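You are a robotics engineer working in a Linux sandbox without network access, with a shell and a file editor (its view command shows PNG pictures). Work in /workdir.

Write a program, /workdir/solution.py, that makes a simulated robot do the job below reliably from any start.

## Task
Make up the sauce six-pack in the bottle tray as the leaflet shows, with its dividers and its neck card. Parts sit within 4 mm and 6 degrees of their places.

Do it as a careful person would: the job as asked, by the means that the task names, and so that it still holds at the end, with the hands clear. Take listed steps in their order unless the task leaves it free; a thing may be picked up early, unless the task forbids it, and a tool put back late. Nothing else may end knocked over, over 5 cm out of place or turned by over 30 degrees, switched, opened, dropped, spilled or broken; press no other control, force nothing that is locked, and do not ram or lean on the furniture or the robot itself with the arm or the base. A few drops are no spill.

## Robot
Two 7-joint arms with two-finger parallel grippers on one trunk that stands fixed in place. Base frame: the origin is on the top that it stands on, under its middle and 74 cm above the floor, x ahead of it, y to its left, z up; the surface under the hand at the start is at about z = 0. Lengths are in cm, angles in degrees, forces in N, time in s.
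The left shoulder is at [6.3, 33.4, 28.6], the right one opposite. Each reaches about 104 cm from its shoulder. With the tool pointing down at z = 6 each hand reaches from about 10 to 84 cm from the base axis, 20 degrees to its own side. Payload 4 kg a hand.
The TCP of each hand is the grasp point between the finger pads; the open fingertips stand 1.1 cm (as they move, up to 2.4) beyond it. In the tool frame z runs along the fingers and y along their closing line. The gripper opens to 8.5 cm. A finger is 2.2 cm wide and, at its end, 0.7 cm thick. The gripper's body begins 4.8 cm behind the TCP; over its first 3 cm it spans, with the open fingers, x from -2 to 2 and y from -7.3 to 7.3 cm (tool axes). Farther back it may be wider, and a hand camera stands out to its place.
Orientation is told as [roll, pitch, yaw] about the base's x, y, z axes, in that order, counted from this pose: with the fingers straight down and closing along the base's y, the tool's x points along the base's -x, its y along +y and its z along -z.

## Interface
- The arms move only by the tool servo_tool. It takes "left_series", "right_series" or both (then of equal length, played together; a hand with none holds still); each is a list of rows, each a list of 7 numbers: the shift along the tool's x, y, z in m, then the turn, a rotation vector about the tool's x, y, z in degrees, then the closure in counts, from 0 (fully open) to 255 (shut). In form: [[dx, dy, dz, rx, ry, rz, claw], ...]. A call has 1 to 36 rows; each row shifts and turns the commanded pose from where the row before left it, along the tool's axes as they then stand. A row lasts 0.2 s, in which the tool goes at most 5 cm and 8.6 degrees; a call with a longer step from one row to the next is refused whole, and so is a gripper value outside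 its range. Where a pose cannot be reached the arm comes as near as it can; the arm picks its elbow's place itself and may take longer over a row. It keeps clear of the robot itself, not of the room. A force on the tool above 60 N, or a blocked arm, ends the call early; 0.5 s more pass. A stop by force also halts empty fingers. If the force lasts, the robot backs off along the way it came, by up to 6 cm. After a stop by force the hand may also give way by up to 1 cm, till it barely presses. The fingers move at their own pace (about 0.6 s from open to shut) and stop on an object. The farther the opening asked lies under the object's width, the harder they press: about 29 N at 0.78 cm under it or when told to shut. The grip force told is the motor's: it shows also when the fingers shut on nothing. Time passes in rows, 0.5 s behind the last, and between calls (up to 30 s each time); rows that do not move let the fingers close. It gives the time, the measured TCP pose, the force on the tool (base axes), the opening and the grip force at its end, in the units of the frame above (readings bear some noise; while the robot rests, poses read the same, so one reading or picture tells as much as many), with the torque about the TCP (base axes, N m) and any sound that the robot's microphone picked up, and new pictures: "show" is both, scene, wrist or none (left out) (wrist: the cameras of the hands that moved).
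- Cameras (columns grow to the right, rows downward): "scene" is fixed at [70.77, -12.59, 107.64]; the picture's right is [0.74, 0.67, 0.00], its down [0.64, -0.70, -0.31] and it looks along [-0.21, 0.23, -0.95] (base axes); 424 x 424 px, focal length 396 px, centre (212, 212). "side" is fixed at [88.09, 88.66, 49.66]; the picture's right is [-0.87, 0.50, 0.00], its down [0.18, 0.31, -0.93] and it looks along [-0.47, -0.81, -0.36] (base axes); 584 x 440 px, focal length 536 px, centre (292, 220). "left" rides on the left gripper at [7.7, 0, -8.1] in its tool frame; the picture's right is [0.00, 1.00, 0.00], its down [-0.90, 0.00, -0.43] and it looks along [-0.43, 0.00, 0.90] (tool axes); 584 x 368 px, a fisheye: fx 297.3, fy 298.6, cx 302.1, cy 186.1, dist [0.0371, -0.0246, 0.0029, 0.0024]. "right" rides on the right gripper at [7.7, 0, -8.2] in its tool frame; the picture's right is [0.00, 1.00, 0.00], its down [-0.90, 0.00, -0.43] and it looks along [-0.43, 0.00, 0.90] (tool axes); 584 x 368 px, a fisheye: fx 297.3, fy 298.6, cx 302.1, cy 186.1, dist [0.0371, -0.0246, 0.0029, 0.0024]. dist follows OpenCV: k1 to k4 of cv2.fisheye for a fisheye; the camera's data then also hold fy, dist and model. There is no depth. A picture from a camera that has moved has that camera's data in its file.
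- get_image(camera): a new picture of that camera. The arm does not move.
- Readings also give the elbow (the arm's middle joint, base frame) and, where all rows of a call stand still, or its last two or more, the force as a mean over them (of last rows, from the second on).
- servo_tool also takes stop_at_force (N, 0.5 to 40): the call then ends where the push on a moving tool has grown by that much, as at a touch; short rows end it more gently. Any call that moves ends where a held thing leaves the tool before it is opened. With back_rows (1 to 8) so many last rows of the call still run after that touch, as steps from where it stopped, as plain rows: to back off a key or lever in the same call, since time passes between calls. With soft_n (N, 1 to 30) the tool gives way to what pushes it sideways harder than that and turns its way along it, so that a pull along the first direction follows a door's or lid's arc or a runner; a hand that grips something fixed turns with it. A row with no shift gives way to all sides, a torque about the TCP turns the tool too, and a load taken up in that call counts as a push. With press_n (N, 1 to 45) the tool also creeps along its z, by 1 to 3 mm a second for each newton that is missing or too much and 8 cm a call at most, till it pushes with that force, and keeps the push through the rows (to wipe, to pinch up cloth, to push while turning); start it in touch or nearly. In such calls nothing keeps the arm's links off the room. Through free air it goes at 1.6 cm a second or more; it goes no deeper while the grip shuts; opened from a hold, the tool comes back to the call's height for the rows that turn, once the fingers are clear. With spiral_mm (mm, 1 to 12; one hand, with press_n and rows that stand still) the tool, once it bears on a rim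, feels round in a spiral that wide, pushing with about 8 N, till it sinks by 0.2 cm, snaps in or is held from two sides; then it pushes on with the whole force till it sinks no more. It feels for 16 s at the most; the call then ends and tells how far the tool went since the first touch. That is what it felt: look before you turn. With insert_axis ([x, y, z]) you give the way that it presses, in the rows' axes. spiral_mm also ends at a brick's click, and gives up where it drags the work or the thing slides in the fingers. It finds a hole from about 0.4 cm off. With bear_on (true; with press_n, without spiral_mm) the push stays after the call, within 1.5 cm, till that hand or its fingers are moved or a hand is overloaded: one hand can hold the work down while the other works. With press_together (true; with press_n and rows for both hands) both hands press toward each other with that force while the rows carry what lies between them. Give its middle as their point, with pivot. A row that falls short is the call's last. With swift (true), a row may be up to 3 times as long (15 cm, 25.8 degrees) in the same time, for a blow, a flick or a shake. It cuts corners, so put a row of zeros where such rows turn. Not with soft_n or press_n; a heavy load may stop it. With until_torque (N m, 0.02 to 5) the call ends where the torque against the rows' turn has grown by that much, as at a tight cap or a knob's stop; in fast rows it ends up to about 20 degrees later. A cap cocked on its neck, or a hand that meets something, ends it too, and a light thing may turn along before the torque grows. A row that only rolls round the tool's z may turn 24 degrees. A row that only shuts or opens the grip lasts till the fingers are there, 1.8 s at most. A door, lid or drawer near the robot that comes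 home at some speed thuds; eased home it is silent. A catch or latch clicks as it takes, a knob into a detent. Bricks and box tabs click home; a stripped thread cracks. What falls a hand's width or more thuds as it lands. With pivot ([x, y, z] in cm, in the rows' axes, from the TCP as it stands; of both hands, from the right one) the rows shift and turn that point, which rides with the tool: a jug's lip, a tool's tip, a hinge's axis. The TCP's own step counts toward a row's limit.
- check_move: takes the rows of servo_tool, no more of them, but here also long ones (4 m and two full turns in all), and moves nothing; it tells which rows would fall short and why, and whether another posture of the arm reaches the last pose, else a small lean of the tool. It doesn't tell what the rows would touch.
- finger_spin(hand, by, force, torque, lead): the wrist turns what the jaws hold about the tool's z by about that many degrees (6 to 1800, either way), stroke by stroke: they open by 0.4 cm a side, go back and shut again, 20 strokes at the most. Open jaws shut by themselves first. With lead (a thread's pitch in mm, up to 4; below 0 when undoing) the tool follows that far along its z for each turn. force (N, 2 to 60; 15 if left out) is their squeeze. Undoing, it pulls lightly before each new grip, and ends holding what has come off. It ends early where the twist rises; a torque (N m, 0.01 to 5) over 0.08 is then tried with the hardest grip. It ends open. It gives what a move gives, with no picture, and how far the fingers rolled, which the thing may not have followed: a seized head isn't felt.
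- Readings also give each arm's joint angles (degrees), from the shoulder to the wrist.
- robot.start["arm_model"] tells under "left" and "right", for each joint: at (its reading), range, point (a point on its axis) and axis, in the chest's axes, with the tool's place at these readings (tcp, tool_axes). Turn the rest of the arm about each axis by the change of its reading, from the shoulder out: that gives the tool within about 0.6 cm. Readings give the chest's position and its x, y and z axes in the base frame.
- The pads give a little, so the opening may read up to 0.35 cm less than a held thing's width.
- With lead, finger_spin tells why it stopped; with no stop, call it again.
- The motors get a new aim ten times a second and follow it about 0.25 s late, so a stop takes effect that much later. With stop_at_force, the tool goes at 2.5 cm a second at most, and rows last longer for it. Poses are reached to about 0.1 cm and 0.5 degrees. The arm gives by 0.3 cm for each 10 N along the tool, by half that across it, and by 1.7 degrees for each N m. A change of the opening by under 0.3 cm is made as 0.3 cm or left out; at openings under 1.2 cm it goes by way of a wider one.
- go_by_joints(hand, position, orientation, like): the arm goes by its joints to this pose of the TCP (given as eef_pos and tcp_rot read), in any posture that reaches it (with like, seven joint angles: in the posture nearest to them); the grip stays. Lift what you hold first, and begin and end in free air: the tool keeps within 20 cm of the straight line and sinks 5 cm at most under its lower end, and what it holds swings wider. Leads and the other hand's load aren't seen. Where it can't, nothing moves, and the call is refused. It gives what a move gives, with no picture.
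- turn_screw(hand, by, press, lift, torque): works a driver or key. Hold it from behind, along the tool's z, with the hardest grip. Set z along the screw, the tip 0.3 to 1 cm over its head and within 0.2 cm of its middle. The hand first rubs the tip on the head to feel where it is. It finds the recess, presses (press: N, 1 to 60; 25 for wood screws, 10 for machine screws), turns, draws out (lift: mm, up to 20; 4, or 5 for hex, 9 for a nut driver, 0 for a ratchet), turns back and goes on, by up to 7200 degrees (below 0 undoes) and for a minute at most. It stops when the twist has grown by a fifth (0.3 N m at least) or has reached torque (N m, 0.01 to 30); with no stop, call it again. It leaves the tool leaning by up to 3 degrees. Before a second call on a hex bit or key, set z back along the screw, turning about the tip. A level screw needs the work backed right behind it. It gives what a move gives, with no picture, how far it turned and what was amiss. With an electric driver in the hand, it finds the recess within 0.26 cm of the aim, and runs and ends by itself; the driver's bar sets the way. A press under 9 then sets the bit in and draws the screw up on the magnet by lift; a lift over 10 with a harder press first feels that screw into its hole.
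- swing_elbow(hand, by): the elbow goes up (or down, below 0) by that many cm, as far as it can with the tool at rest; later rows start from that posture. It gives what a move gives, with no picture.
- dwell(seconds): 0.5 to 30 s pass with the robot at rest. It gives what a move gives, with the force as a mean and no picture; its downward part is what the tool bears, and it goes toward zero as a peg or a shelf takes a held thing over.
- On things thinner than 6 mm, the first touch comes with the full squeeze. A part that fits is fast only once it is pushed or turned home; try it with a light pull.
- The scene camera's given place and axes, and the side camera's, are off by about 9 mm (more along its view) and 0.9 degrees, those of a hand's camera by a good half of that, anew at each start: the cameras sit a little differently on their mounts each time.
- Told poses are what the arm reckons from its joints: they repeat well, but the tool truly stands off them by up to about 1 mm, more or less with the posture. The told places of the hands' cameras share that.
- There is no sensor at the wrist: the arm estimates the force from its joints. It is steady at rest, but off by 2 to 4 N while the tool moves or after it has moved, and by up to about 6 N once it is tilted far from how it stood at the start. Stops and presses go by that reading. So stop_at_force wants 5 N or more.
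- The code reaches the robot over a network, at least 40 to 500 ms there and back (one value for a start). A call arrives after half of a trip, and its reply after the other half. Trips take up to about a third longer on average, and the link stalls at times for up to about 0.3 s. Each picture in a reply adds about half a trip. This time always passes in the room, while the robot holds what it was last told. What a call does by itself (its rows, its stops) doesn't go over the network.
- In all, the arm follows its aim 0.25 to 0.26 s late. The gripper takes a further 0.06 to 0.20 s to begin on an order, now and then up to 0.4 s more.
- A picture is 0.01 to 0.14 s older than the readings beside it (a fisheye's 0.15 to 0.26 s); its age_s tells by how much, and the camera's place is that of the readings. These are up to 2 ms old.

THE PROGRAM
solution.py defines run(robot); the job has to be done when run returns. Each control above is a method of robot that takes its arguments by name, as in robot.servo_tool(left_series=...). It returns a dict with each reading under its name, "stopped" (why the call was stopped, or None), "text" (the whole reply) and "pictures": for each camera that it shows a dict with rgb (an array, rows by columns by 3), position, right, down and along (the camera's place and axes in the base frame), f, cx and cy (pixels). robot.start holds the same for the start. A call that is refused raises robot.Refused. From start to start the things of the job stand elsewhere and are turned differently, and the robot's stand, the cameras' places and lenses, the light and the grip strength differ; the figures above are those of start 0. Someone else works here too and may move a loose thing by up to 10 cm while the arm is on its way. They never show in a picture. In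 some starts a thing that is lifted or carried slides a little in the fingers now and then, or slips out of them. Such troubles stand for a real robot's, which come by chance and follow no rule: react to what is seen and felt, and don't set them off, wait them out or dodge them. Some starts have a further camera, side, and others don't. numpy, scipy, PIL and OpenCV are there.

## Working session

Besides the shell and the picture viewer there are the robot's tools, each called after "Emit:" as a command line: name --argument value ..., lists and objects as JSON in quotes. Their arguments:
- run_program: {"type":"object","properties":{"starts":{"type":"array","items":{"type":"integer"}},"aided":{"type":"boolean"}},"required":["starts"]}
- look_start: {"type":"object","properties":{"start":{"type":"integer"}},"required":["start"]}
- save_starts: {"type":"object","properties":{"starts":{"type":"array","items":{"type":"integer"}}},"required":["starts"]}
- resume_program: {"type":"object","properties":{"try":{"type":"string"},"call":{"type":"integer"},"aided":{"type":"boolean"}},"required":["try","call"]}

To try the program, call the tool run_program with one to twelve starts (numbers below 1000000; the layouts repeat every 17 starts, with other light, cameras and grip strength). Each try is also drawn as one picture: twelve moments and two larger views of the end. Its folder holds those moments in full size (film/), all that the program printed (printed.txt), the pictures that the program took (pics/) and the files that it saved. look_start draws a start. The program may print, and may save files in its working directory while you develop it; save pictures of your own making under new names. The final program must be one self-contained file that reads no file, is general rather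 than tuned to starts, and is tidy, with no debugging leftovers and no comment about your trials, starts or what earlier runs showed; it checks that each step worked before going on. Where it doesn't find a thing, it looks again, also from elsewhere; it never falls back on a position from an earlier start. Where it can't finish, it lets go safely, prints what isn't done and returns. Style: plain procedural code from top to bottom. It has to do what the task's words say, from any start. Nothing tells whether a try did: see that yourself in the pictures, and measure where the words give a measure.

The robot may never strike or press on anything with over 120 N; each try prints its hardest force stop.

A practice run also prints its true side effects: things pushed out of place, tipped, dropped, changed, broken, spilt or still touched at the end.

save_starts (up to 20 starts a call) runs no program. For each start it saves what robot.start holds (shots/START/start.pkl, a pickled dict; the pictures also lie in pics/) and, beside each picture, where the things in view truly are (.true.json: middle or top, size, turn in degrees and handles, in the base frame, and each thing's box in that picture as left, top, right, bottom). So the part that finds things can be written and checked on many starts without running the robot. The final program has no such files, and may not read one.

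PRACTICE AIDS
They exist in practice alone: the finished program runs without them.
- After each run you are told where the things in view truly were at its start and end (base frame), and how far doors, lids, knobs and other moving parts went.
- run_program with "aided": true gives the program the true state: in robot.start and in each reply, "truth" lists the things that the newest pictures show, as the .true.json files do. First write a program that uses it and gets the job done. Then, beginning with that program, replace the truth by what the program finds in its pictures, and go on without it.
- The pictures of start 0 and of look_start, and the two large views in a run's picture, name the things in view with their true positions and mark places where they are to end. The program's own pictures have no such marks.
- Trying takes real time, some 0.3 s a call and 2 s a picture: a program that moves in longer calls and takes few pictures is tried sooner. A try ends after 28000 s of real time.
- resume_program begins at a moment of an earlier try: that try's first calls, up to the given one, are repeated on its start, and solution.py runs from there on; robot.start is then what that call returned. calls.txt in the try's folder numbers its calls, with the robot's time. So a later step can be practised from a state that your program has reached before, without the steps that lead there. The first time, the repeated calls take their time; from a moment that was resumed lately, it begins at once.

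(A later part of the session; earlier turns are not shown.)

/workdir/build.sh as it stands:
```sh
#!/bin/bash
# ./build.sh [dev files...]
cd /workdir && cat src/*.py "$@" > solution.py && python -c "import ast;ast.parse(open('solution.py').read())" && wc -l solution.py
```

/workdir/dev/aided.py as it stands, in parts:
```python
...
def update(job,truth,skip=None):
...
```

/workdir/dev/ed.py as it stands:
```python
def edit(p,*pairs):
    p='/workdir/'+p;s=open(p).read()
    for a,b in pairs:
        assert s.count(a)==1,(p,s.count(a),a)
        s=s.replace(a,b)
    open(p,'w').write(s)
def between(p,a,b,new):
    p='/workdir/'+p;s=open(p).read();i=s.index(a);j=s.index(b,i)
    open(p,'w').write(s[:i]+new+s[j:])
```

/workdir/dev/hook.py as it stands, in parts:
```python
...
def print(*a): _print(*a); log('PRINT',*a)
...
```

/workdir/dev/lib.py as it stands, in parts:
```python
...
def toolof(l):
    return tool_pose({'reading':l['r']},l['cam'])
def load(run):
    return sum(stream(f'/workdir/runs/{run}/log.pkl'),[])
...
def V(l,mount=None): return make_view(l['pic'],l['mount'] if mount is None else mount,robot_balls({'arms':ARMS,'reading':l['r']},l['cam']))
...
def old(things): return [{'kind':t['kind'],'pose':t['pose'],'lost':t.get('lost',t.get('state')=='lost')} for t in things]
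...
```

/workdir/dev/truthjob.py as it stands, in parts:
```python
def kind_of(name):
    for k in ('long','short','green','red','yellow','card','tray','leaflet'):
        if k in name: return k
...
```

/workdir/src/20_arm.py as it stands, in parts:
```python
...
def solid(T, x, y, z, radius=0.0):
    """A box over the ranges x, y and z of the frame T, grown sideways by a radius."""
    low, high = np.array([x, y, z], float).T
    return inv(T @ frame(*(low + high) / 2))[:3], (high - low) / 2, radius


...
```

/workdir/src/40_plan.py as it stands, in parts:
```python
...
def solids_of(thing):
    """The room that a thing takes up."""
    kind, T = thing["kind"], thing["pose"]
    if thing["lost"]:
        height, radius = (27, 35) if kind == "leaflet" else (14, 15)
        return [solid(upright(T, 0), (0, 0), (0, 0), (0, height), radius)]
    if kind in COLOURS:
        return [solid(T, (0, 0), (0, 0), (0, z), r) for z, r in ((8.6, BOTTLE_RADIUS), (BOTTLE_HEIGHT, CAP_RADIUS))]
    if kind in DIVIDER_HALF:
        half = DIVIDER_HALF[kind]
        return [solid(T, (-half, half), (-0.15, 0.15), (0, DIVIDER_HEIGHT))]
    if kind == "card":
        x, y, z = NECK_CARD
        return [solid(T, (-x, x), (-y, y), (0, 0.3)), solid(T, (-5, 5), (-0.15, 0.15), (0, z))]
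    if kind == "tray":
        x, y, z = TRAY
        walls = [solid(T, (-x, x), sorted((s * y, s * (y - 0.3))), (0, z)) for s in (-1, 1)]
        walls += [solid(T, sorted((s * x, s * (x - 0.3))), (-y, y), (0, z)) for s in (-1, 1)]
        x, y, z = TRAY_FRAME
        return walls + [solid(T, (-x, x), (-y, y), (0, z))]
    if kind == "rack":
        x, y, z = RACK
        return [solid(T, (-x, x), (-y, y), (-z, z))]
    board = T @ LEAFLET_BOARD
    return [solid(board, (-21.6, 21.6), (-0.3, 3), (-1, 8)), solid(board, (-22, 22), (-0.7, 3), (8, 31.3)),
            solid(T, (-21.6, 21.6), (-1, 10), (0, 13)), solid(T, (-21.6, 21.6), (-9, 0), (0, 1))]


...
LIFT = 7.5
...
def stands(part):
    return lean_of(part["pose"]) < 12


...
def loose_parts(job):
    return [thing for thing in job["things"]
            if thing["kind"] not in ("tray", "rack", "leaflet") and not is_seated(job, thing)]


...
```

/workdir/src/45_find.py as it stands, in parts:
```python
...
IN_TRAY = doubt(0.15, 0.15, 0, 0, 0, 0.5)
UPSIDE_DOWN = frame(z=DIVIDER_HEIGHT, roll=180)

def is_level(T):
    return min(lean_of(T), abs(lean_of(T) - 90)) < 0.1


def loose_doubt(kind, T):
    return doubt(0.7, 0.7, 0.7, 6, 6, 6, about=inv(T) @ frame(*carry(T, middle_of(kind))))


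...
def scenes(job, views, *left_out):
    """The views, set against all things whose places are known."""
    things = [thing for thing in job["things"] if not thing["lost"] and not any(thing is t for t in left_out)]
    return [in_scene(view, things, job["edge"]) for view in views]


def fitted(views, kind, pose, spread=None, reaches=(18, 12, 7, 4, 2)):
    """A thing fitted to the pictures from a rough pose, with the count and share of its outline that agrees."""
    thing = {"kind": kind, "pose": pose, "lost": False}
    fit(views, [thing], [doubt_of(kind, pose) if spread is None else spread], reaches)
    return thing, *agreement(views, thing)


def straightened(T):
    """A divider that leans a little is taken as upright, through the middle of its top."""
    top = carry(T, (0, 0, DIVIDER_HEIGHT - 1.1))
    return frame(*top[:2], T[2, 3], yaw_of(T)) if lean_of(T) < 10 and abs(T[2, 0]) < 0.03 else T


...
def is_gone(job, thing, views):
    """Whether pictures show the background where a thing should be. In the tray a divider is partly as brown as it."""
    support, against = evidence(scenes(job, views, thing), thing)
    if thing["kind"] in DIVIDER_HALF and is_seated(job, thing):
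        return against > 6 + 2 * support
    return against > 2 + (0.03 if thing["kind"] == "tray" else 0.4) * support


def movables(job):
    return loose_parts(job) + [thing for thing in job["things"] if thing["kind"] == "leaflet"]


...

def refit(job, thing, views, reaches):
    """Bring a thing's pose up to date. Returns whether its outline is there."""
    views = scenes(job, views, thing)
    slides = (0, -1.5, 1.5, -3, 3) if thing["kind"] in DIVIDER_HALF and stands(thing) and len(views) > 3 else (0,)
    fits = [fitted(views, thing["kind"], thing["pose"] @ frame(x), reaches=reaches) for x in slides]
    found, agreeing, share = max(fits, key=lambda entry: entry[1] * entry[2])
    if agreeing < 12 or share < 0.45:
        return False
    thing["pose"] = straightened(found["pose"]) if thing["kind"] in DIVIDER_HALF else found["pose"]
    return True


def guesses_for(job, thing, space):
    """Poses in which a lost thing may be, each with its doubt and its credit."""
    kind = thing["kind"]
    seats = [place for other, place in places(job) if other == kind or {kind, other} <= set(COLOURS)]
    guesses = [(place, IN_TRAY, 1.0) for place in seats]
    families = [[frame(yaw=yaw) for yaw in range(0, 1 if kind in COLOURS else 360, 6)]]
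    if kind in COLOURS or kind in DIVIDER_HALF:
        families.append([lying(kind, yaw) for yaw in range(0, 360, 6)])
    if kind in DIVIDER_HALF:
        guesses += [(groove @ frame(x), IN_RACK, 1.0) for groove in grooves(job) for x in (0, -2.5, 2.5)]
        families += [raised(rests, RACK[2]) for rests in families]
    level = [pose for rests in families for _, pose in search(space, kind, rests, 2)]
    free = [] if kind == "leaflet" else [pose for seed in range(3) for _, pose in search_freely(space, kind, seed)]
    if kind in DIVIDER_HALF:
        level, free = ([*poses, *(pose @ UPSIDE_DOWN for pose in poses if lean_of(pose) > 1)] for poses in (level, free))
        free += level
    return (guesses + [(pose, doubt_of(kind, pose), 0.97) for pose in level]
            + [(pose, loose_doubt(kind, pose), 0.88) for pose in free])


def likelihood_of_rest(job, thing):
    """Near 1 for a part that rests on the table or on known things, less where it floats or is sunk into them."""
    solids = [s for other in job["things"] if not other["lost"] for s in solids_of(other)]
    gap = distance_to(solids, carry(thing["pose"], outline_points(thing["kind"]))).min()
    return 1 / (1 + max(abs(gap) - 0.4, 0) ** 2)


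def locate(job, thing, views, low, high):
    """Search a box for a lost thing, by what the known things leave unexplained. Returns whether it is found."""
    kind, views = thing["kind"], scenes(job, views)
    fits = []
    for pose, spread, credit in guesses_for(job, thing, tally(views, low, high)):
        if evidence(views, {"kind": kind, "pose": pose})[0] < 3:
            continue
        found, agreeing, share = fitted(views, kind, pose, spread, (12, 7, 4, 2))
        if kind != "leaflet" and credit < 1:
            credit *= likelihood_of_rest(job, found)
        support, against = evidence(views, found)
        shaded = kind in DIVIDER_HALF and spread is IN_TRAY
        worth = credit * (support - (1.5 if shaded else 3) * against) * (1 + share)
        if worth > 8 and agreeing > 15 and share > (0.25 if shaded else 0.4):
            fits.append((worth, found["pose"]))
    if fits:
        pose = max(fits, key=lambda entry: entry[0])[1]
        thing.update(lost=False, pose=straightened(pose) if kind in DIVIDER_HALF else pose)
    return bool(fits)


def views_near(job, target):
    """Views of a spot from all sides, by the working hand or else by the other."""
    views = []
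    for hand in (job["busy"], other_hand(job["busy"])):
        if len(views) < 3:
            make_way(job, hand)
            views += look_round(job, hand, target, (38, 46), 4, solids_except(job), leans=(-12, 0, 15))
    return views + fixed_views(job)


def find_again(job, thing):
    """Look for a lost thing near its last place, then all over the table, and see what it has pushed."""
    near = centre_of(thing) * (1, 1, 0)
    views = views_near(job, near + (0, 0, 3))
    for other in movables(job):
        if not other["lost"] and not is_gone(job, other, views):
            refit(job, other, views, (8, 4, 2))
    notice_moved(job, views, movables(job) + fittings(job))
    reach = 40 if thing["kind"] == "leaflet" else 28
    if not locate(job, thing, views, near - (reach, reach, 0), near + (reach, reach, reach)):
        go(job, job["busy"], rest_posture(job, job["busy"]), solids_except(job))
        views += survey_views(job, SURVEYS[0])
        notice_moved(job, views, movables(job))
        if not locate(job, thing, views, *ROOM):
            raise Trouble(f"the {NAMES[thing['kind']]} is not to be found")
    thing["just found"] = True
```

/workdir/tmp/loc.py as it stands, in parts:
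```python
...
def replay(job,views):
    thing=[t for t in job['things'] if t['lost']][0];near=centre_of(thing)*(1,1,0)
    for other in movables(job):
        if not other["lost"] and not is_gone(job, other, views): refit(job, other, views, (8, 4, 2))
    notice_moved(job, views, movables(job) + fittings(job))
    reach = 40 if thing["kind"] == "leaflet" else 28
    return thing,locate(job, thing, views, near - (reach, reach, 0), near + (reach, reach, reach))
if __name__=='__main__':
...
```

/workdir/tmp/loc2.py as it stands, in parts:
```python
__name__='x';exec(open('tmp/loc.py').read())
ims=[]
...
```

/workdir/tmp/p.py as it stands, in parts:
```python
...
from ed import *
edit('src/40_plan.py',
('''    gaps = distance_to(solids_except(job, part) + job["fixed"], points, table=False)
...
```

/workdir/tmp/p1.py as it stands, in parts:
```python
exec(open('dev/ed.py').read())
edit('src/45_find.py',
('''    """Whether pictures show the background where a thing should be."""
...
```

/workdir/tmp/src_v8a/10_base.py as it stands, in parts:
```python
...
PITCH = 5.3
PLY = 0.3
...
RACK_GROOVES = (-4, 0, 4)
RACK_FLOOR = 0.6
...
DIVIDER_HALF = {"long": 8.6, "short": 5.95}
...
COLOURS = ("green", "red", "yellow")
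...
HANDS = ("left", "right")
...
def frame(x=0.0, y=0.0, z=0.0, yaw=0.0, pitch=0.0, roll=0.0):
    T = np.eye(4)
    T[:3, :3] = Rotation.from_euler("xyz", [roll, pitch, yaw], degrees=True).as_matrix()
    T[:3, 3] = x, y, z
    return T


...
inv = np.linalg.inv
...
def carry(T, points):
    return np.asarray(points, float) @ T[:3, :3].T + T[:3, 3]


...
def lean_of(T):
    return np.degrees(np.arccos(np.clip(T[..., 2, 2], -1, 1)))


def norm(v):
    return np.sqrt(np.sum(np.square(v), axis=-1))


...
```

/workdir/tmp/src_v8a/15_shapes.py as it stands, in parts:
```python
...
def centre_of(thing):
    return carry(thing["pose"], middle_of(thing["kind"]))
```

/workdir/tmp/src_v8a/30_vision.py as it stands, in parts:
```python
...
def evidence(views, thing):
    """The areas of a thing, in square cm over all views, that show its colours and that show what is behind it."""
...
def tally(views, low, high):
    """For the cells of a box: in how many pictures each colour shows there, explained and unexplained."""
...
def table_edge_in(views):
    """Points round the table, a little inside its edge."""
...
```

View /workdir/tmp/m.png

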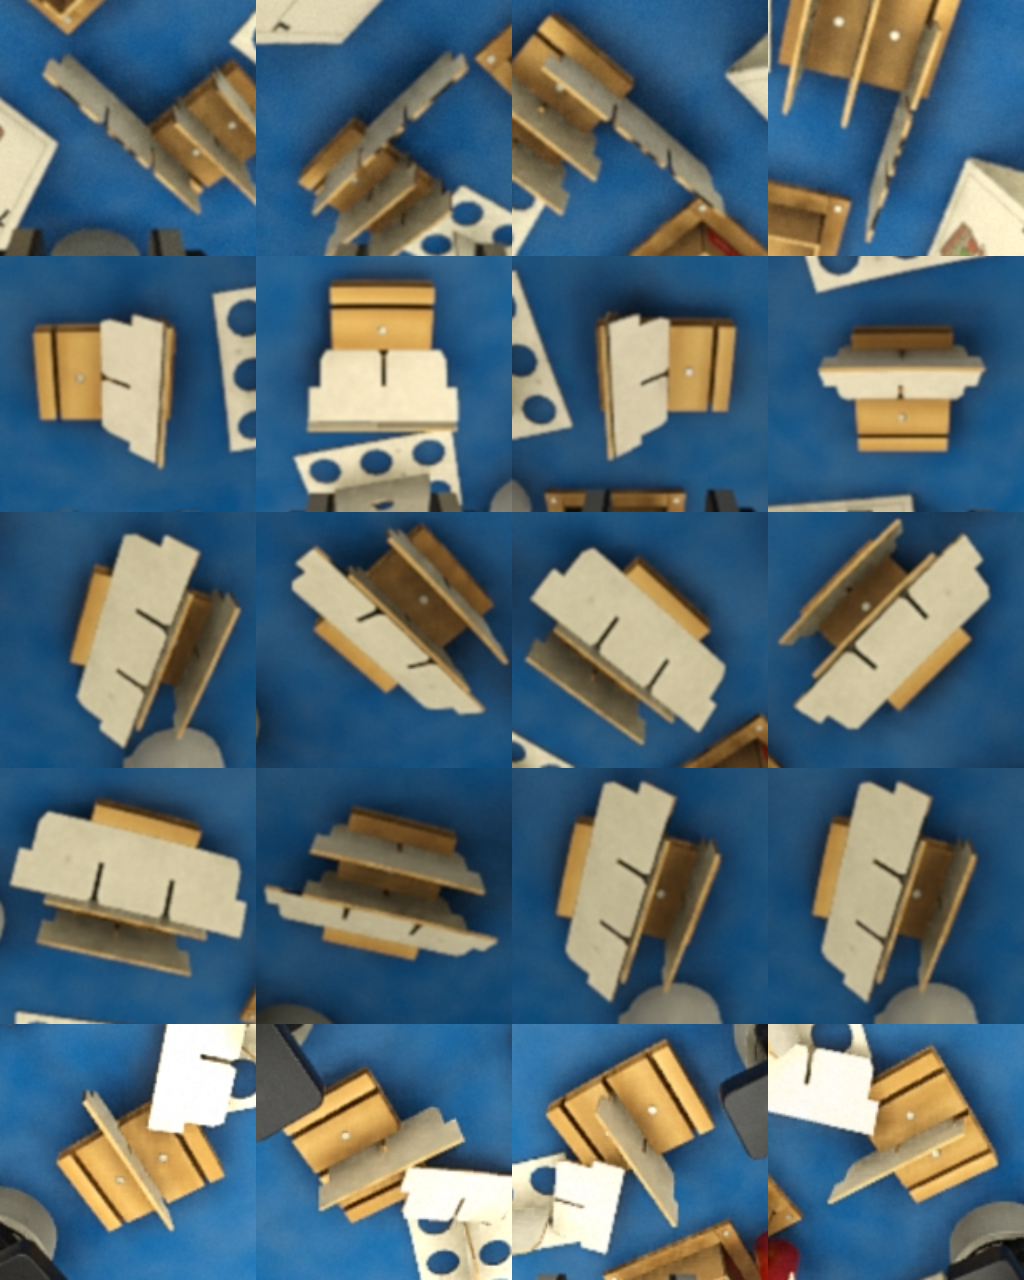

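```bash
cd /workdir && export OMP_NUM_THREADS=1 && python - <<'E'
import sys;sys.path.insert(0,'dev')
from ed import *
edit('src/40_plan.py',('''        return [solid(T, (-x, x), (-y, y), (-z, z))]''','''        sides = [-y, *(groove + s * PLY for groove in RACK_GROOVES for s in (-1, 1)), y]
        ribs = [solid(T, (-x, x), span, (-z, z)) for span in zip(sides[::2], sides[1::2])]
        return ribs + [solid(T, (-x, x), (-y, y), (-z, RACK_FLOOR))]'''))
between('src/45_find.py','def locate','def views_near','''def appraised(job, views, kind, pose, spread, credit):
    """A guess fitted to the views, and how much of what is unexplained in them it accounts for."""
    if evidence(views, {"kind": kind, "pose": pose})[0] < 3:
        return 0, pose
    found, agreeing, share = fitted(views, kind, pose, spread, (12, 7, 4, 2))
    shaded = kind in DIVIDER_HALF and spread is IN_TRAY
    if agreeing <= 15 or share < (0.25 if shaded else 0.4):
        return 0, pose
    if kind != "leaflet" and spread is not IN_TRAY:
        credit *= likelihood_of_rest(job, found)
    support, against = evidence(views, found)
    return credit * (support - (1.5 if shaded else 3) * against) * (1 + share), found["pose"]


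def locate(job, thing, views, low, high):
    """Search a box for a lost thing, by what the known things leave unexplained. Returns whether it is found."""
    kind, views = thing["kind"], scenes(job, views)
    fits = [appraised(job, views, kind, *guess) for guess in guesses_for(job, thing, tally(views, low, high))]
    for _ in range(2):
        fits.sort(key=lambda entry: -entry[0])
        fits += [appraised(job, views, kind, pose, loose_doubt(kind, pose), 0.88)
                 for _, pose in fits[:5] if lean_of(pose) > 10 and not is_level(pose)]
    worth, pose = max(fits, key=lambda entry: entry[0], default=(0, None))
    if worth > 8:
        thing.update(lost=False, pose=straightened(pose) if kind in DIVIDER_HALF else pose)
    return worth > 8


''')
edit('src/45_find.py',('def refit(job, thing, views, reaches):','def refit(job, thing, views, reaches, slides=(0,)):'),
('''    slides = (0, -1.5, 1.5, -3, 3) if thing["kind"] in DIVIDER_HALF and stands(thing) and len(views) > 3 else (0,)
''',''),
('''    thing["just found"] = True''','''    thing["just found"] = True
    for other in loose_parts(job):
        if other["kind"] in DIVIDER_HALF and stands(other) and not other["lost"] and other is not thing:
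            refit(job, other, views, (8, 4, 2), slides=(0, -1.5, 1.5, -3, 3))'''))
edit('tmp/loc.py',('''    return thing,locate(job, thing, views, near - (reach, reach, 0), near + (reach, reach, reach))''','''    ok=locate(job, thing, views, near - (reach, reach, 0), near + (reach, reach, reach))
    for other in loose_parts(job):
        if other["kind"] in DIVIDER_HALF and stands(other) and not other["lost"] and other is not thing:
            refit(job, other, views, (8, 4, 2), slides=(0, -1.5, 1.5, -3, 3))
    return thing,ok'''))
E
sed -i 's/+10:/+3:/' tmp/loc2.py
python tmp/loc2.py 027_608:93; (python tmp/loc.py 0 tmp/loc0.txt '012_start21|60[368]|611' > tmp/loc0.err 2>&1 & python tmp/loc.py 1 tmp/loc1.txt '012_start21|60[368]|611' > tmp/loc1.err 2>&1; wait); cat tmp/loc0.txt tmp/loc1.txt | sort | cut -c1-130; grep -n GONE runs/027_start608/log.txt | cut -c1-220
```

```text
027_608:93 False short 0.33 lean 0 truth in rack [ 0.01 -0.38  3.5 ] 7 ['short']

012_start21 66 1 long 0.07 lean 4 tilt 4 z 3.3 d [-0.04  0.06 -0.03] 6s
027_start603 113 1 long 0.22 lean 0 tilt 10 z 2.9 d [0.2  0.09 0.  ] 6s
027_start603 167 1 short 0.16 lean 112 tilt 111 z 1.5 d [-0.01  0.05  0.15] 7s short:0.6
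027_start603 68 1 long 0.09 lean 40 tilt 40 z 4.3 d [-0.07  0.04  0.05] 7s
027_start606 105 1 long 0.07 lean 38 tilt 39 z 4.3 d [-0.03 -0.02  0.05] 7s
027_start606 174 1 short 0.12 lean 32 tilt 32 z 4.5 d [-0.06 -0.05  0.1 ] 6s
027_start606 198 1 short 0.20 lean 36 tilt 36 z 4.4 d [-0.06 -0.12  0.15] 6s
027_start606 237 1 short 0.04 lean 32 tilt 34 z 4.5 d [ 0.04  0.01 -0.01] 6s short:0.5
027_start606 265 1 short 0.05 lean 33 tilt 34 z 4.5 d [ 0.04 -0.02  0.02] 6s short:0.5
027_start606 291 1 short 0.11 lean 33 tilt 32 z 4.5 d [ 0.09 -0.01  0.06] 6s short:0.5
027_start606 319 1 short 0.07 lean 33 tilt 32 z 4.5 d [ 0.05 -0.04  0.03] 6s short:0.5
027_start606 336 1 short 0.29 lean 0 tilt 7 z 3.5 d [ 0.22 -0.19  0.  ] 5s
027_start606 73 1 long 0.01 lean 0 tilt 0 z 3.5 d [ 0.01 -0.01  0.  ] 6s
027_start608 187 1 short 0.19 lean 47 tilt 49 z 3.8 d [ 0.08 -0.17  0.06] 6s
027_start608 230 1 short 0.18 lean 0 tilt 7 z 3.5 d [-0.18  0.02 -0.  ] 5s
027_start608 272 1 short 0.28 lean 37 tilt 41 z 4.3 d [-0.28 -0.02  0.02] 6s short:1.4
027_start608 297 1 short 0.22 lean 32 tilt 34 z 4.3 d [-0.19  0.08  0.08] 6s short:1.3
027_start608 74 1 long 0.24 lean 48 tilt 49 z 3.8 d [-0.2   0.06  0.12] 7s short:2.7
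027_start608 93 0 short 0.33 lean 0 tilt 7 z 3.5 d [-0.33 -0.   -0.  ] 5s
027_start611 167 1 short 0.17 lean 48 tilt 49 z 3.8 d [ 0.02  0.17 -0.02] 6s
027_start611 191 1 short 0.40 lean 57 tilt 49 z 3.8 d [-0.17  0.26 -0.25] 6s
027_start611 208 1 short 0.34 lean 0 tilt 7 z 3.5 d [-0.28  0.19  0.  ] 5s short:0.7
027_start611 257 1 short 0.16 lean 90 tilt 90 z 2.2 d [ 0.01  0.15 -0.05] 6s
027_start611 282 1 short 0.26 lean 90 tilt 90 z 2.2 d [ 0.01  0.25 -0.05] 6s
027_start611 306 1 short 0.24 lean 90 tilt 90 z 2.1 d [0.04 0.23 0.06] 6s
027_start611 330 1 short 0.20 lean 92 tilt 92 z 2.1 d [-0.    0.2   0.01] 6s
027_start611 354 1 short 0.20 lean 92 tilt 92 z 2.0 d [0.03 0.18 0.06] 6s
027_start611 378 1 short 0.22 lean 92 tilt 93 z 1.9 d [0.04 0.17 0.13] 6s
027_start611 401 1 short 0.17 lean 93 tilt 93 z 1.9 d [0.03 0.15 0.07] 6s
027_start611 474 1 short 0.19 lean 0 tilt 0 z 4.9 d [-0.07  0.17  0.  ] 5s
027_start611 500 1 short 0.31 lean 0 tilt 0 z 4.9 d [-0.23  0.2   0.  ] 5s
027_start611 71 1 long 0.12 lean 116 tilt 116 z 1.4 d [-0.01  0.05  0.11] 7s
027_start611 96 1 long 0.18 lean 90 tilt 90 z 0.2 d [-0.    0.17 -0.05] 7s
59:[ 182.3 c79]   GONE [30, 31, 32] short at [ 10.47 -17.9    3.5 ] yaw 45.5 lean 0 err [-0.33 -0.   -0.  ] dyaw 0.5 tilt 7 (5.6122846603393555, 4.768484115600586)
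```

```bash
cd /workdir && export OMP_NUM_THREADS=1 && python - <<'E'
import sys;sys.path.insert(0,'dev')
from ed import *
between('src/45_find.py','def refit','def guesses_for','''def merit(views, thing, share, penalty=3):
    """How well a fitted thing, with that share of its outline on edges, accounts for what is unexplained."""
    support, against = evidence(views, thing)
    return (support - penalty * against) * (1 + share)


def refit(job, thing, views, reaches):
    """Bring a thing's pose up to date; a divider may have slid along its groove. Returns whether it is there."""
    views, kind = scenes(job, views, thing), thing["kind"]
    slides = (0, -1.2, 1.2, -2.4, 2.4, -3.6, 3.6) if kind in DIVIDER_HALF and stands(thing) else (0,)
    fits = [fitted(views, kind, thing["pose"] @ frame(x), reaches=reaches) for x in slides]
    found, agreeing, share = max(fits, key=lambda entry: merit(views, entry[0], entry[2]))
    if agreeing < 12 or share < 0.45:
        return False
    thing["pose"] = straightened(found["pose"]) if kind in DIVIDER_HALF else found["pose"]
    return True


''')
edit('src/45_find.py',('''    support, against = evidence(views, found)
    return credit * (support - (1.5 if shaded else 3) * against) * (1 + share), found["pose"]''','''    return credit * merit(views, found, share, 1.5 if shaded else 3), found["pose"]'''),
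('''
    for other in loose_parts(job):
        if other["kind"] in DIVIDER_HALF and stands(other) and not other["lost"] and other is not thing:
            refit(job, other, views, (8, 4, 2), slides=(0, -1.5, 1.5, -3, 3))''',''),
('''    return against > 2 + (0.03''','''    return against > (5 if thing["kind"] in DIVIDER_HALF else 2) + (0.03'''))
E
cat tmp/l.py; sed -n '/^def find_again/,$p' src/45_find.py; ls -la tmp/approach_views.pkl
```

```text
exec(open('dev/lib.py').read())
import os
# regression of the refit in approach on standing bottles
cache='tmp/approach_views.pkl'
if not os.path.exists(cache):
    D=[]
    for d in sorted(glob.glob('runs/01[23]_*')):
        L=load(d.split('/')[-1]);edge=table_edge_in([V(x) for x in L[:11]])
        for n,l in enumerate(L):
            if l['tag']=='approach' and l['cam'] in HANDS:
                T=toolof(l);p=T[:3,3]-(0,0,LIFT)
                ts=[t for t in l['things'] if t['kind'] in COLOURS and stands(t) and norm(carry(t['pose'],(0,0,11.5))-p)<1.6]
                if ts: D.append((d,n,l,edge,ts[0]))
    pickle.dump(D,open(cache,'wb'))
D=pickle.load(open(cache,'rb'));E=[]
for d,n,l,edge,part in D:
    job={'things':l['things'],'edge':edge};part['lost']=False
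    tr=min([t for t in l['truth'] if kind_of(t['name'])==part['kind']],key=lambda t:norm(centre_of(part)-t['centre']))
    f,c,s=fitted(scenes(job,[V(l)],part),part['kind'],part['pose'],reaches=(14,7,3,2))
    e=(centre_of(f)-tr['centre'])[:2];E.append((*e,c,s))
    if norm(e)>.3 or c<20 or s<.55: print(d,n,part['kind'],e,c,round(s,2))
E=np.array(E);print(len(E),'rms',np.sqrt((E[:,:2]**2).mean(0)).round(3),'count',E[:,2].mean(),'share',E[:,3].mean())
def find_again(job, thing):
    """Look for a lost thing near its last place, then all over the table, and see what it has pushed."""
    near = centre_of(thing) * (1, 1, 0)
    views = views_near(job, near + (0, 0, 3))
    for other in movables(job):
        if not other["lost"] and not is_gone(job, other, views):
            refit(job, other, views, (8, 4, 2))
    notice_moved(job, views, movables(job) + fittings(job))
    reach = 40 if thing["kind"] == "leaflet" else 28
    if not locate(job, thing, views, near - (reach, reach, 0), near + (reach, reach, reach)):
        go(job, job["busy"], rest_posture(job, job["busy"]), solids_except(job))
        views += survey_views(job, SURVEYS[0])
        notice_moved(job, views, movables(job))
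        if not locate(job, thing, views, *ROOM):
            raise Trouble(f"the {NAMES[thing['kind']]} is not to be found")
    thing["just found"] = True
-rw-r--r-- 1 agent agent 114678665 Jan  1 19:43 tmp/approach_views.pkl
```

```bash
cd /workdir && export OMP_NUM_THREADS=1 && python - <<'E'
import sys;sys.path.insert(0,'dev')
from ed import *
edit('src/45_find.py',('''    for other in movables(job):
        if not other["lost"] and not is_gone(job, other, views):
            refit(job, other, views, (8, 4, 2))
''','''    refit_all(job, views)
'''),('''    thing["just found"] = True''','''    refit_all(job, views, thing)
    thing["just found"] = True'''),
('def guesses_for','''def refit_all(job, views, left_out=None):
    for thing in movables(job):
        if thing is not left_out and not thing["lost"] and not is_gone(job, thing, views):
            refit(job, thing, views, (8, 4, 2))


def guesses_for'''))
between('tmp/loc.py','    for other in movables(job):','    notice_moved','    refit_all(job,views)\n')
between('tmp/loc.py','    for other in loose_parts(job):','    return thing,ok','    refit_all(job,views,thing)\n')
E
cat > tmp/shift.py <<'E'
# approach perception when the part has been moved by d
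exec(open('dev/lib.py').read())
import re,copy
rng=np.random.default_rng(int(sys.argv[1]));R={}
for d in sorted(glob.glob('runs/013_*'))[int(sys.argv[1])::2]:
    L=load(d.split('/')[-1]);edge=table_edge_in([V(x) for x in L[:11]]);nb=0
    for n,l in enumerate(L):
        if not(l['tag']=='approach' and l['cam'] in HANDS and L[n+1]['tag']=='approach' and L[n+1]['cam']=='scene'): continue
        p=toolof(l)[:3,3]-(0,0,LIFT);job={'things':old(l['things']),'edge':edge}
        for k in ('tray','rack'): job[k]=[t for t in job['things'] if t['kind']==k][0]
        def dist(t): x=carry(inv(t['pose']),p);return abs(x[1])+.2*abs(x[0])*(t['kind'] not in COLOURS)+abs(x[0])*(t['kind'] in COLOURS)
        part=min([t for t in loose_parts(job) if stands(t)],key=dist,default=None)
        if not part or dist(part)>2 or part['kind'] not in sys.argv[2]: continue
        if part['kind'] in COLOURS:
            nb+=1
            if nb>2: continue
        m=n+1
        while L[m]['cam'] not in HANDS: m+=1
        views=[V(l)];fixed=[V(x) for x in L[n+1:m]];aside=[V(L[m])] if L[m]['tag']=='approach' and L[m+1]['cam']!='scene' else []
        tr=min([t for x in L[n:m] for t in x['truth'] if kind_of(t['name'])==part['kind']],key=lambda t:norm(centre_of(part)-t['centre']))
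        T0=part['pose']
        if norm(centre_of(part)-tr['centre'])>.7: continue
        for s in (0,.7,1.5,2.5,4,6):
            a=rng.choice([0,180]) if part['kind'] in DIVIDER_HALF else rng.uniform(0,360)
            part['pose']=T0@frame(*s*frame(yaw=a)[:3,0]);part['lost']=False
            if is_gone(job,part,views+fixed): res='gone'
            else:
                ok=part['kind'] not in DIVIDER_HALF and refit(job,part,views,(14,7,3,2))
                ok=ok or refit(job,part,views+aside,(14,7,3,2))
                e=norm((centre_of(part)-tr['centre'])[:2]);res='lost' if not ok else 'ok' if e<.3 else 'WRONG'
                if res=='WRONG' or s==0 and res!='ok': print(d,n,part['kind'],s,res,round(e,2),flush=True)
            k=('bottle' if part['kind'] in COLOURS else part['kind'],s);R.setdefault(k,[]).append(res)
        part['pose']=T0
    del L
for k in sorted(R): print(k,{r:R[k].count(r) for r in set(R[k])})
E
(timeout 575 python tmp/shift.py 0 long,short,card,green,red,yellow > tmp/s0.txt 2>&1 & timeout 575 python tmp/shift.py 1 long,short,card,green,red,yellow > tmp/s1.txt 2>&1; wait); cat tmp/s0.txt tmp/s1.txt | cut -c1-200
```

```text
runs/013_start100 20 long 6 WRONG 1.38
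runs/013_start102 26 short 6 WRONG 0.63
runs/013_start102 32 short 6 WRONG 0.65
runs/013_start104 26 short 1.5 WRONG 0.31
runs/013_start104 26 short 2.5 WRONG 0.3
runs/013_start108 26 short 6 WRONG 0.51
('bottle', 0) {'ok': 12}
('bottle', 0.7) {'ok': 12}
('bottle', 1.5) {'ok': 10, 'gone': 1, 'lost': 1}
('bottle', 2.5) {'lost': 3, 'gone': 9}
('bottle', 4) {'gone': 12}
('bottle', 6) {'gone': 12}
('card', 0) {'ok': 6}
('card', 0.7) {'ok': 6}
('card', 1.5) {'ok': 6}
('card', 2.5) {'gone': 6}
('card', 4) {'lost': 1, 'gone': 5}
('card', 6) {'gone': 6}
('long', 0) {'ok': 6}
('long', 0.7) {'ok': 6}
('long', 1.5) {'ok': 6}
('long', 2.5) {'ok': 6}
('long', 4) {'ok': 6}
('long', 6) {'WRONG': 1, 'ok': 2, 'gone': 3}
('short', 0) {'ok': 12}
('short', 0.7) {'ok': 12}
('short', 1.5) {'WRONG': 1, 'ok': 11}
('short', 2.5) {'WRONG': 1, 'ok': 11}
('short', 4) {'ok': 11, 'gone': 1}
('short', 6) {'WRONG': 3, 'gone': 5, 'ok': 2, 'lost': 2}
runs/013_start105 83 card 0 WRONG 0.38
runs/013_start105 83 card 0.7 WRONG 0.38
runs/013_start105 83 card 1.5 WRONG 0.38
runs/013_start105 83 card 4 WRONG 4.91
runs/013_start107 26 short 0.7 WRONG 0.35
runs/013_start109 20 long 0 WRONG 0.31
runs/013_start109 20 long 0.7 WRONG 0.31
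runs/013_start109 20 long 1.5 WRONG 0.32
runs/013_start109 20 long 2.5 WRONG 0.31
runs/013_start109 20 long 4 WRONG 0.31
runs/013_start109 20 long 6 WRONG 0.32
('bottle', 0) {'ok': 11}
('bottle', 0.7) {'ok': 11}
('bottle', 1.5) {'lost': 1, 'ok': 10}
('bottle', 2.5) {'gone': 10, 'lost': 1}
('bottle', 4) {'gone': 10, 'lost': 1}
('bottle', 6) {'gone': 11}
('card', 0) {'WRONG': 1, 'ok': 3}
('card', 0.7) {'WRONG': 1, 'ok': 3}
('card', 1.5) {'WRONG': 1, 'ok': 3}
('card', 2.5) {'gone': 3, 'lost': 1}
('card', 4) {'gone': 2, 'WRONG': 1, 'lost': 1}
('card', 6) {'gone': 4}
('long', 0) {'WRONG': 1, 'ok': 5}
('long', 0.7) {'WRONG': 1, 'ok': 5}
('long', 1.5) {'WRONG': 1, 'ok': 5}
('long', 2.5) {'gone': 1, 'WRONG': 1, 'ok': 4}
('long', 4) {'gone': 2, 'WRONG': 1, 'ok': 3}
('long', 6) {'gone': 2, 'WRONG': 1, 'ok': 3}
('short', 0) {'ok': 11}
('short', 0.7) {'WRONG': 1, 'ok': 10}
('short', 1.5) {'ok': 11}
('short', 2.5) {'ok': 11}
('short', 4) {'gone': 3, 'ok': 8}
('short', 6) {'gone': 6, 'lost': 1, 'ok': 4}
```

```bash
cd /workdir && export OMP_NUM_THREADS=1 && sed -e "s/if res=='WRONG' or s==0 and res!='ok': print(d,n,part\['kind'\],s,res,round(e,2),flush=True)/ev=evidence(scenes(job,views+aside,part),part);E.append((part['kind'],s,e,*ev,ok))/" -e 's/R={}/R={};E=[]/' -e 's/for s in (0,.7,1.5,2.5,4,6)/for s in ((0,5.5) if part["kind"]!="card" else (0,3,4,4.5,5,5.3))/' -e "s/if part\['kind'\] in DIVIDER_HALF else rng.uniform/if part['kind'] not in COLOURS else rng.uniform/" tmp/shift.py > tmp/shift2.py && cat >> tmp/shift2.py <<'E'
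for k in set(e[0] for e in E):
    print(k,'good',[(round(e[3]),round(e[4],1)) for e in E if e[0]==k and e[2]<.45 and e[5]])
    print(k,'bad',[(round(e[2],1),round(e[3]),round(e[4],1)) for e in E if e[0]==k and e[2]>=.45 and e[5]])
E
(timeout 575 python tmp/shift2.py 0 long,short,card,green,red,yellow > tmp/s0.txt 2>&1 & timeout 575 python tmp/shift2.py 1 long,short,card,green,red,yellow > tmp/s1.txt 2>&1; wait); cat tmp/s0.txt tmp/s1.txt | grep -v "^('[bsl]" | cut -c1-400
```

```text
('card', 0) {'ok': 6}
('card', 3) {'WRONG': 1, 'gone': 2, 'lost': 3}
('card', 4) {'WRONG': 4, 'gone': 2}
('card', 4.5) {'WRONG': 4, 'gone': 2}
('card', 5) {'WRONG': 3, 'gone': 3}
('card', 5.3) {'WRONG': 3, 'gone': 3}
long good [(29, 0.1), (29, 0.1), (32, 0.0), (32, 0.0), (33, 0.0), (33, 0.0), (36, 0.1), (37, 0.1), (37, 0.1), (37, 0.0)]
long bad []
card good [(95, 0.0), (87, 0.0), (94, 0.0), (97, 0.0), (97, 0.0), (96, 0.0)]
card bad [(np.float64(4.1), 61, 6.4), (np.float64(5.3), 61, 6.5), (np.float64(5.3), 61, 6.5), (np.float64(5.3), 61, 6.5), (np.float64(5.3), 61, 6.5), (np.float64(5.2), 50, 8.7), (np.float64(4.2), 63, 10.2), (np.float64(5.2), 60, 6.3), (np.float64(5.2), 60, 6.3), (np.float64(5.2), 60, 6.3), (np.float64(5.1), 59, 3.2), (np.float64(5.1), 59, 3.2), (np.float64(5.3), 57, 10.5), (np.float64(5.3), 73, 18
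green good [(21, 0.0), (18, 0.0), (16, 0.0), (16, 0.0), (21, 1.2), (21, 1.5), (14, 0.4), (16, 2.7), (15, 0.0), (15, 0.0), (16, 0.0), (16, 1.8)]
green bad []
short good [(24, 0.0), (25, 0.0), (28, 0.0), (28, 0.0), (27, 0.0), (24, 0.0), (24, 0.0), (24, 0.0), (19, 0.0), (22, 0.0), (20, 0.0), (20, 0.0), (19, 0.0), (18, 0.0), (23, 0.0), (23, 0.0)]
short bad []
('card', 0) {'WRONG': 1, 'ok': 3}
('card', 3) {'gone': 2, 'lost': 2}
('card', 4) {'WRONG': 3, 'lost': 1}
('card', 4.5) {'WRONG': 4}
('card', 5) {'WRONG': 4}
('card', 5.3) {'WRONG': 4}
yellow good [(15, 0.0)]
yellow bad []
green good [(17, 0.0), (19, 0.0), (17, 0.6), (16, 0.0), (22, 0.0), (23, 0.0), (21, 0.0), (23, 0.0), (17, 0.0), (16, 0.0)]
green bad []
short good [(23, 0.0), (21, 0.0), (21, 0.0), (22, 0.0), (23, 0.0), (25, 0.0), (24, 0.0), (26, 0.0), (26, 0.0), (25, 0.0), (25, 0.0), (25, 0.0), (26, 0.0), (26, 0.0), (22, 0.0), (22, 0.0), (20, 0.0)]
short bad []
long good [(38, 0.0), (40, 0.0), (33, 0.0), (35, 0.0), (32, 0.0), (35, 0.0), (35, 0.0), (36, 0.0), (36, 0.0)]
long bad []
card good [(95, 0.0), (96, 0.0), (79, 0.0), (90, 0.0)]
card bad [(np.float64(5.2), 58, 9.9), (np.float64(5.2), 58, 9.9), (np.float64(5.2), 58, 9.8), (np.float64(5.4), 71, 17.2), (np.float64(4.9), 58, 7.8), (np.float64(4.9), 58, 7.8), (np.float64(4.9), 58, 7.8), (np.float64(4.9), 58, 7.8), (np.float64(5.3), 52, 0.0), (np.float64(5.3), 52, 0.0), (np.float64(5.3), 52, 0.0), (np.float64(5.3), 57, 7.9), (np.float64(5.3), 54, 6.8), (np.float64(5.3), 67, 20.
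```

```bash
cd /workdir && export OMP_NUM_THREADS=1 && python - <<'E'
import sys;sys.path.insert(0,'dev')
from ed import *
edit('src/45_find.py',('''    """Bring a thing's pose up to date; a divider may have slid along its groove. Returns whether it is there."""''','''    """Bring a thing's pose up to date. Returns whether its outline is there."""'''),
('''    slides = (0, -1.2, 1.2, -2.4, 2.4, -3.6, 3.6) if kind in DIVIDER_HALF and stands(thing) else (0,)
    fits = [fitted(views, kind, thing["pose"] @ frame(x), reaches=reaches) for x in slides]''','''    shifts = LOOK_ALIKE.get(kind, [(0, 0)]) if stands(thing) else [(0, 0)]
    fits = [fitted(views, kind, thing["pose"] @ frame(*shift), reaches=reaches) for shift in shifts]'''),
('UPSIDE_DOWN = ','''# Shifts after which much of a part's outline lies where it lay before.
LOOK_ALIKE = {"card": list(itertools.product((0, -PITCH, PITCH), repeat=2)),
              **dict.fromkeys(DIVIDER_HALF, [(x, 0) for x in (0, -1.2, 1.2, -2.4, 2.4, -3.6, 3.6)])}
UPSIDE_DOWN = '''))
E
cat > tmp/moved.py <<'E'
exec(open('dev/lib.py').read())
for d in sorted(glob.glob('runs/00[6-9]_*')+glob.glob('runs/01[23]_*')+glob.glob('runs/027_*')):
    try: L=load(d.split('/')[-1])
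    except Exception: continue
    if not L or not isinstance(L[0],dict) or not L[0].get('truth'): continue
    first={}
    for n,l in enumerate(L):
        for t in l['truth'] or []:
            k=kind_of(t['name'])
            if k in('leaflet','tray'):
                c=np.array(t['centre'])
                if k in first and norm(c-first[k])>.5: print(d,n,l.get('call'),k,c-first[k])
                first[k]=c
E
(timeout 500 python tmp/moved.py > tmp/s1.txt 2>&1 & timeout 575 python tmp/shift2.py 0 card > tmp/s0.txt 2>&1; wait); cat tmp/s0.txt tmp/s1.txt | cut -c1-300; grep -h 'GONE' runs/02[026]_*/log.txt | cut -c1-150
```

```text
('card', 0) {'ok': 6}
('card', 3) {'gone': 3, 'lost': 1, 'WRONG': 1, 'ok': 1}
('card', 4) {'gone': 1, 'ok': 5}
('card', 4.5) {'gone': 2, 'ok': 4}
('card', 5) {'gone': 1, 'ok': 5}
('card', 5.3) {'gone': 1, 'ok': 5}
card good [(95, 0.0), (95, 0.0), (95, 0.0), (95, 0.0), (95, 0.0), (87, 0.0), (87, 0.0), (87, 0.0), (87, 0.0), (94, 0.0), (94, 0.0), (94, 0.0), (94, 0.0), (94, 0.0), (97, 0.0), (97, 0.0), (97, 0.0), (97, 0.0), (97, 0.0), (97, 0.0), (96, 0.0), (96, 0.0), (96, 0.0), (96, 0.0), (96, 0.0), (96, 0.0)]
card bad [(np.float64(4.1), 61, 6.4)]
runs/027_start611 83 249 leaflet [0.6 0.2 0. ]
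[ 178.3 c69]   GONE [26, 27, 28] short at [17.54 10.6   3.5 ] yaw 45.0 lean 0 (2.072906732559204, 2.8774609565734863)
[ 600.1 c315]   GONE [75, 76, 77, 78, 79, 80] red at [52.74  1.46  6.45] yaw 7.6 lean 0 (6.268649101257324, 8.52521800994873)
[ 600.1 c315]   GONE [75, 76, 77, 78, 79, 80] red at [52.74  1.46  6.45] yaw 7.6 lean 0 (6.268649101257324, 8.52521800994873)
[ 690.6 c351]   GONE [91, 92, 93, 94, 95, 96] green at [62.01 18.69  6.45] yaw -7.4 lean 0 (24.173261642456055, 119.38961791992188)
[ 690.6 c351]   GONE [91, 92, 93, 94, 95, 96] green at [62.01 18.69  6.45] yaw -7.4 lean 0 (24.173261642456055, 119.38961791992188)
```

```bash
cd /workdir && export OMP_NUM_THREADS=1 && python - <<'E'
import sys;sys.path.insert(0,'dev')
from ed import *
between('src/45_find.py','# Shifts after which','UPSIDE_DOWN = ','')
edit('src/45_find.py',('''    """Bring a thing's pose up to date. Returns whether its outline is there."""''','''    """Bring a thing's pose up to date. Returns whether its outline is there.

    Dividers and neck card look much the same when moved along their length, so several such places are tried.
    """'''),
('''    shifts = LOOK_ALIKE.get(kind, [(0, 0)]) if stands(thing) else [(0, 0)]
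    fits = [fitted(views, kind, thing["pose"] @ frame(*shift), reaches=reaches) for shift in shifts]''','''    shifts = sorted(np.linspace(-PITCH, PITCH, 9), key=abs) if kind in (*DIVIDER_HALF, "card") else [0]
    fits = [fitted(views, kind, thing["pose"] @ frame(x), reaches=reaches) for x in shifts]'''))
E
(timeout 575 python tmp/shift.py 1 long,short > tmp/s1.txt 2>&1 & timeout 575 python tmp/shift2.py 0 card > tmp/s0.txt 2>&1; wait); cat tmp/s0.txt tmp/s1.txt | cut -c1-200
```

```text
('card', 0) {'ok': 6}
('card', 3) {'gone': 3, 'ok': 3}
('card', 4) {'gone': 1, 'ok': 5}
('card', 4.5) {'gone': 2, 'ok': 4}
('card', 5) {'gone': 1, 'ok': 5}
('card', 5.3) {'gone': 1, 'ok': 5}
card good [(95, 0.0), (95, 0.0), (95, 0.0), (95, 0.0), (95, 0.0), (95, 0.0), (87, 0.0), (87, 0.0), (87, 0.0), (87, 0.0), (94, 0.0), (94, 0.0), (94, 0.0), (94, 0.0), (94, 0.0), (94, 0.0), (97, 0.0), (9
card bad []
runs/013_start109 20 long 0 WRONG 0.31
runs/013_start109 20 long 0.7 WRONG 0.31
runs/013_start109 20 long 1.5 WRONG 0.31
runs/013_start109 20 long 2.5 WRONG 0.31
runs/013_start109 20 long 4 WRONG 0.31
runs/013_start109 20 long 6 WRONG 0.32
('long', 0) {'ok': 5, 'WRONG': 1}
('long', 0.7) {'ok': 5, 'WRONG': 1}
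('long', 1.5) {'ok': 5, 'WRONG': 1}
('long', 2.5) {'gone': 1, 'ok': 4, 'WRONG': 1}
('long', 4) {'gone': 1, 'ok': 4, 'WRONG': 1}
('long', 6) {'gone': 3, 'ok': 2, 'WRONG': 1}
('short', 0) {'ok': 11}
('short', 0.7) {'ok': 11}
('short', 1.5) {'ok': 11}
('short', 2.5) {'ok': 11}
('short', 4) {'gone': 2, 'ok': 9}
('short', 6) {'gone': 8, 'ok': 3}
```

```bash
cd /workdir && rm -rf tmp/src_v8b && cp -r src tmp/src_v8b && ./build.sh dev/hook.py dev/inject2.py && python -c "import ast;ast.parse(open('solution.py').read())"
```

```text
2222 solution.py
```

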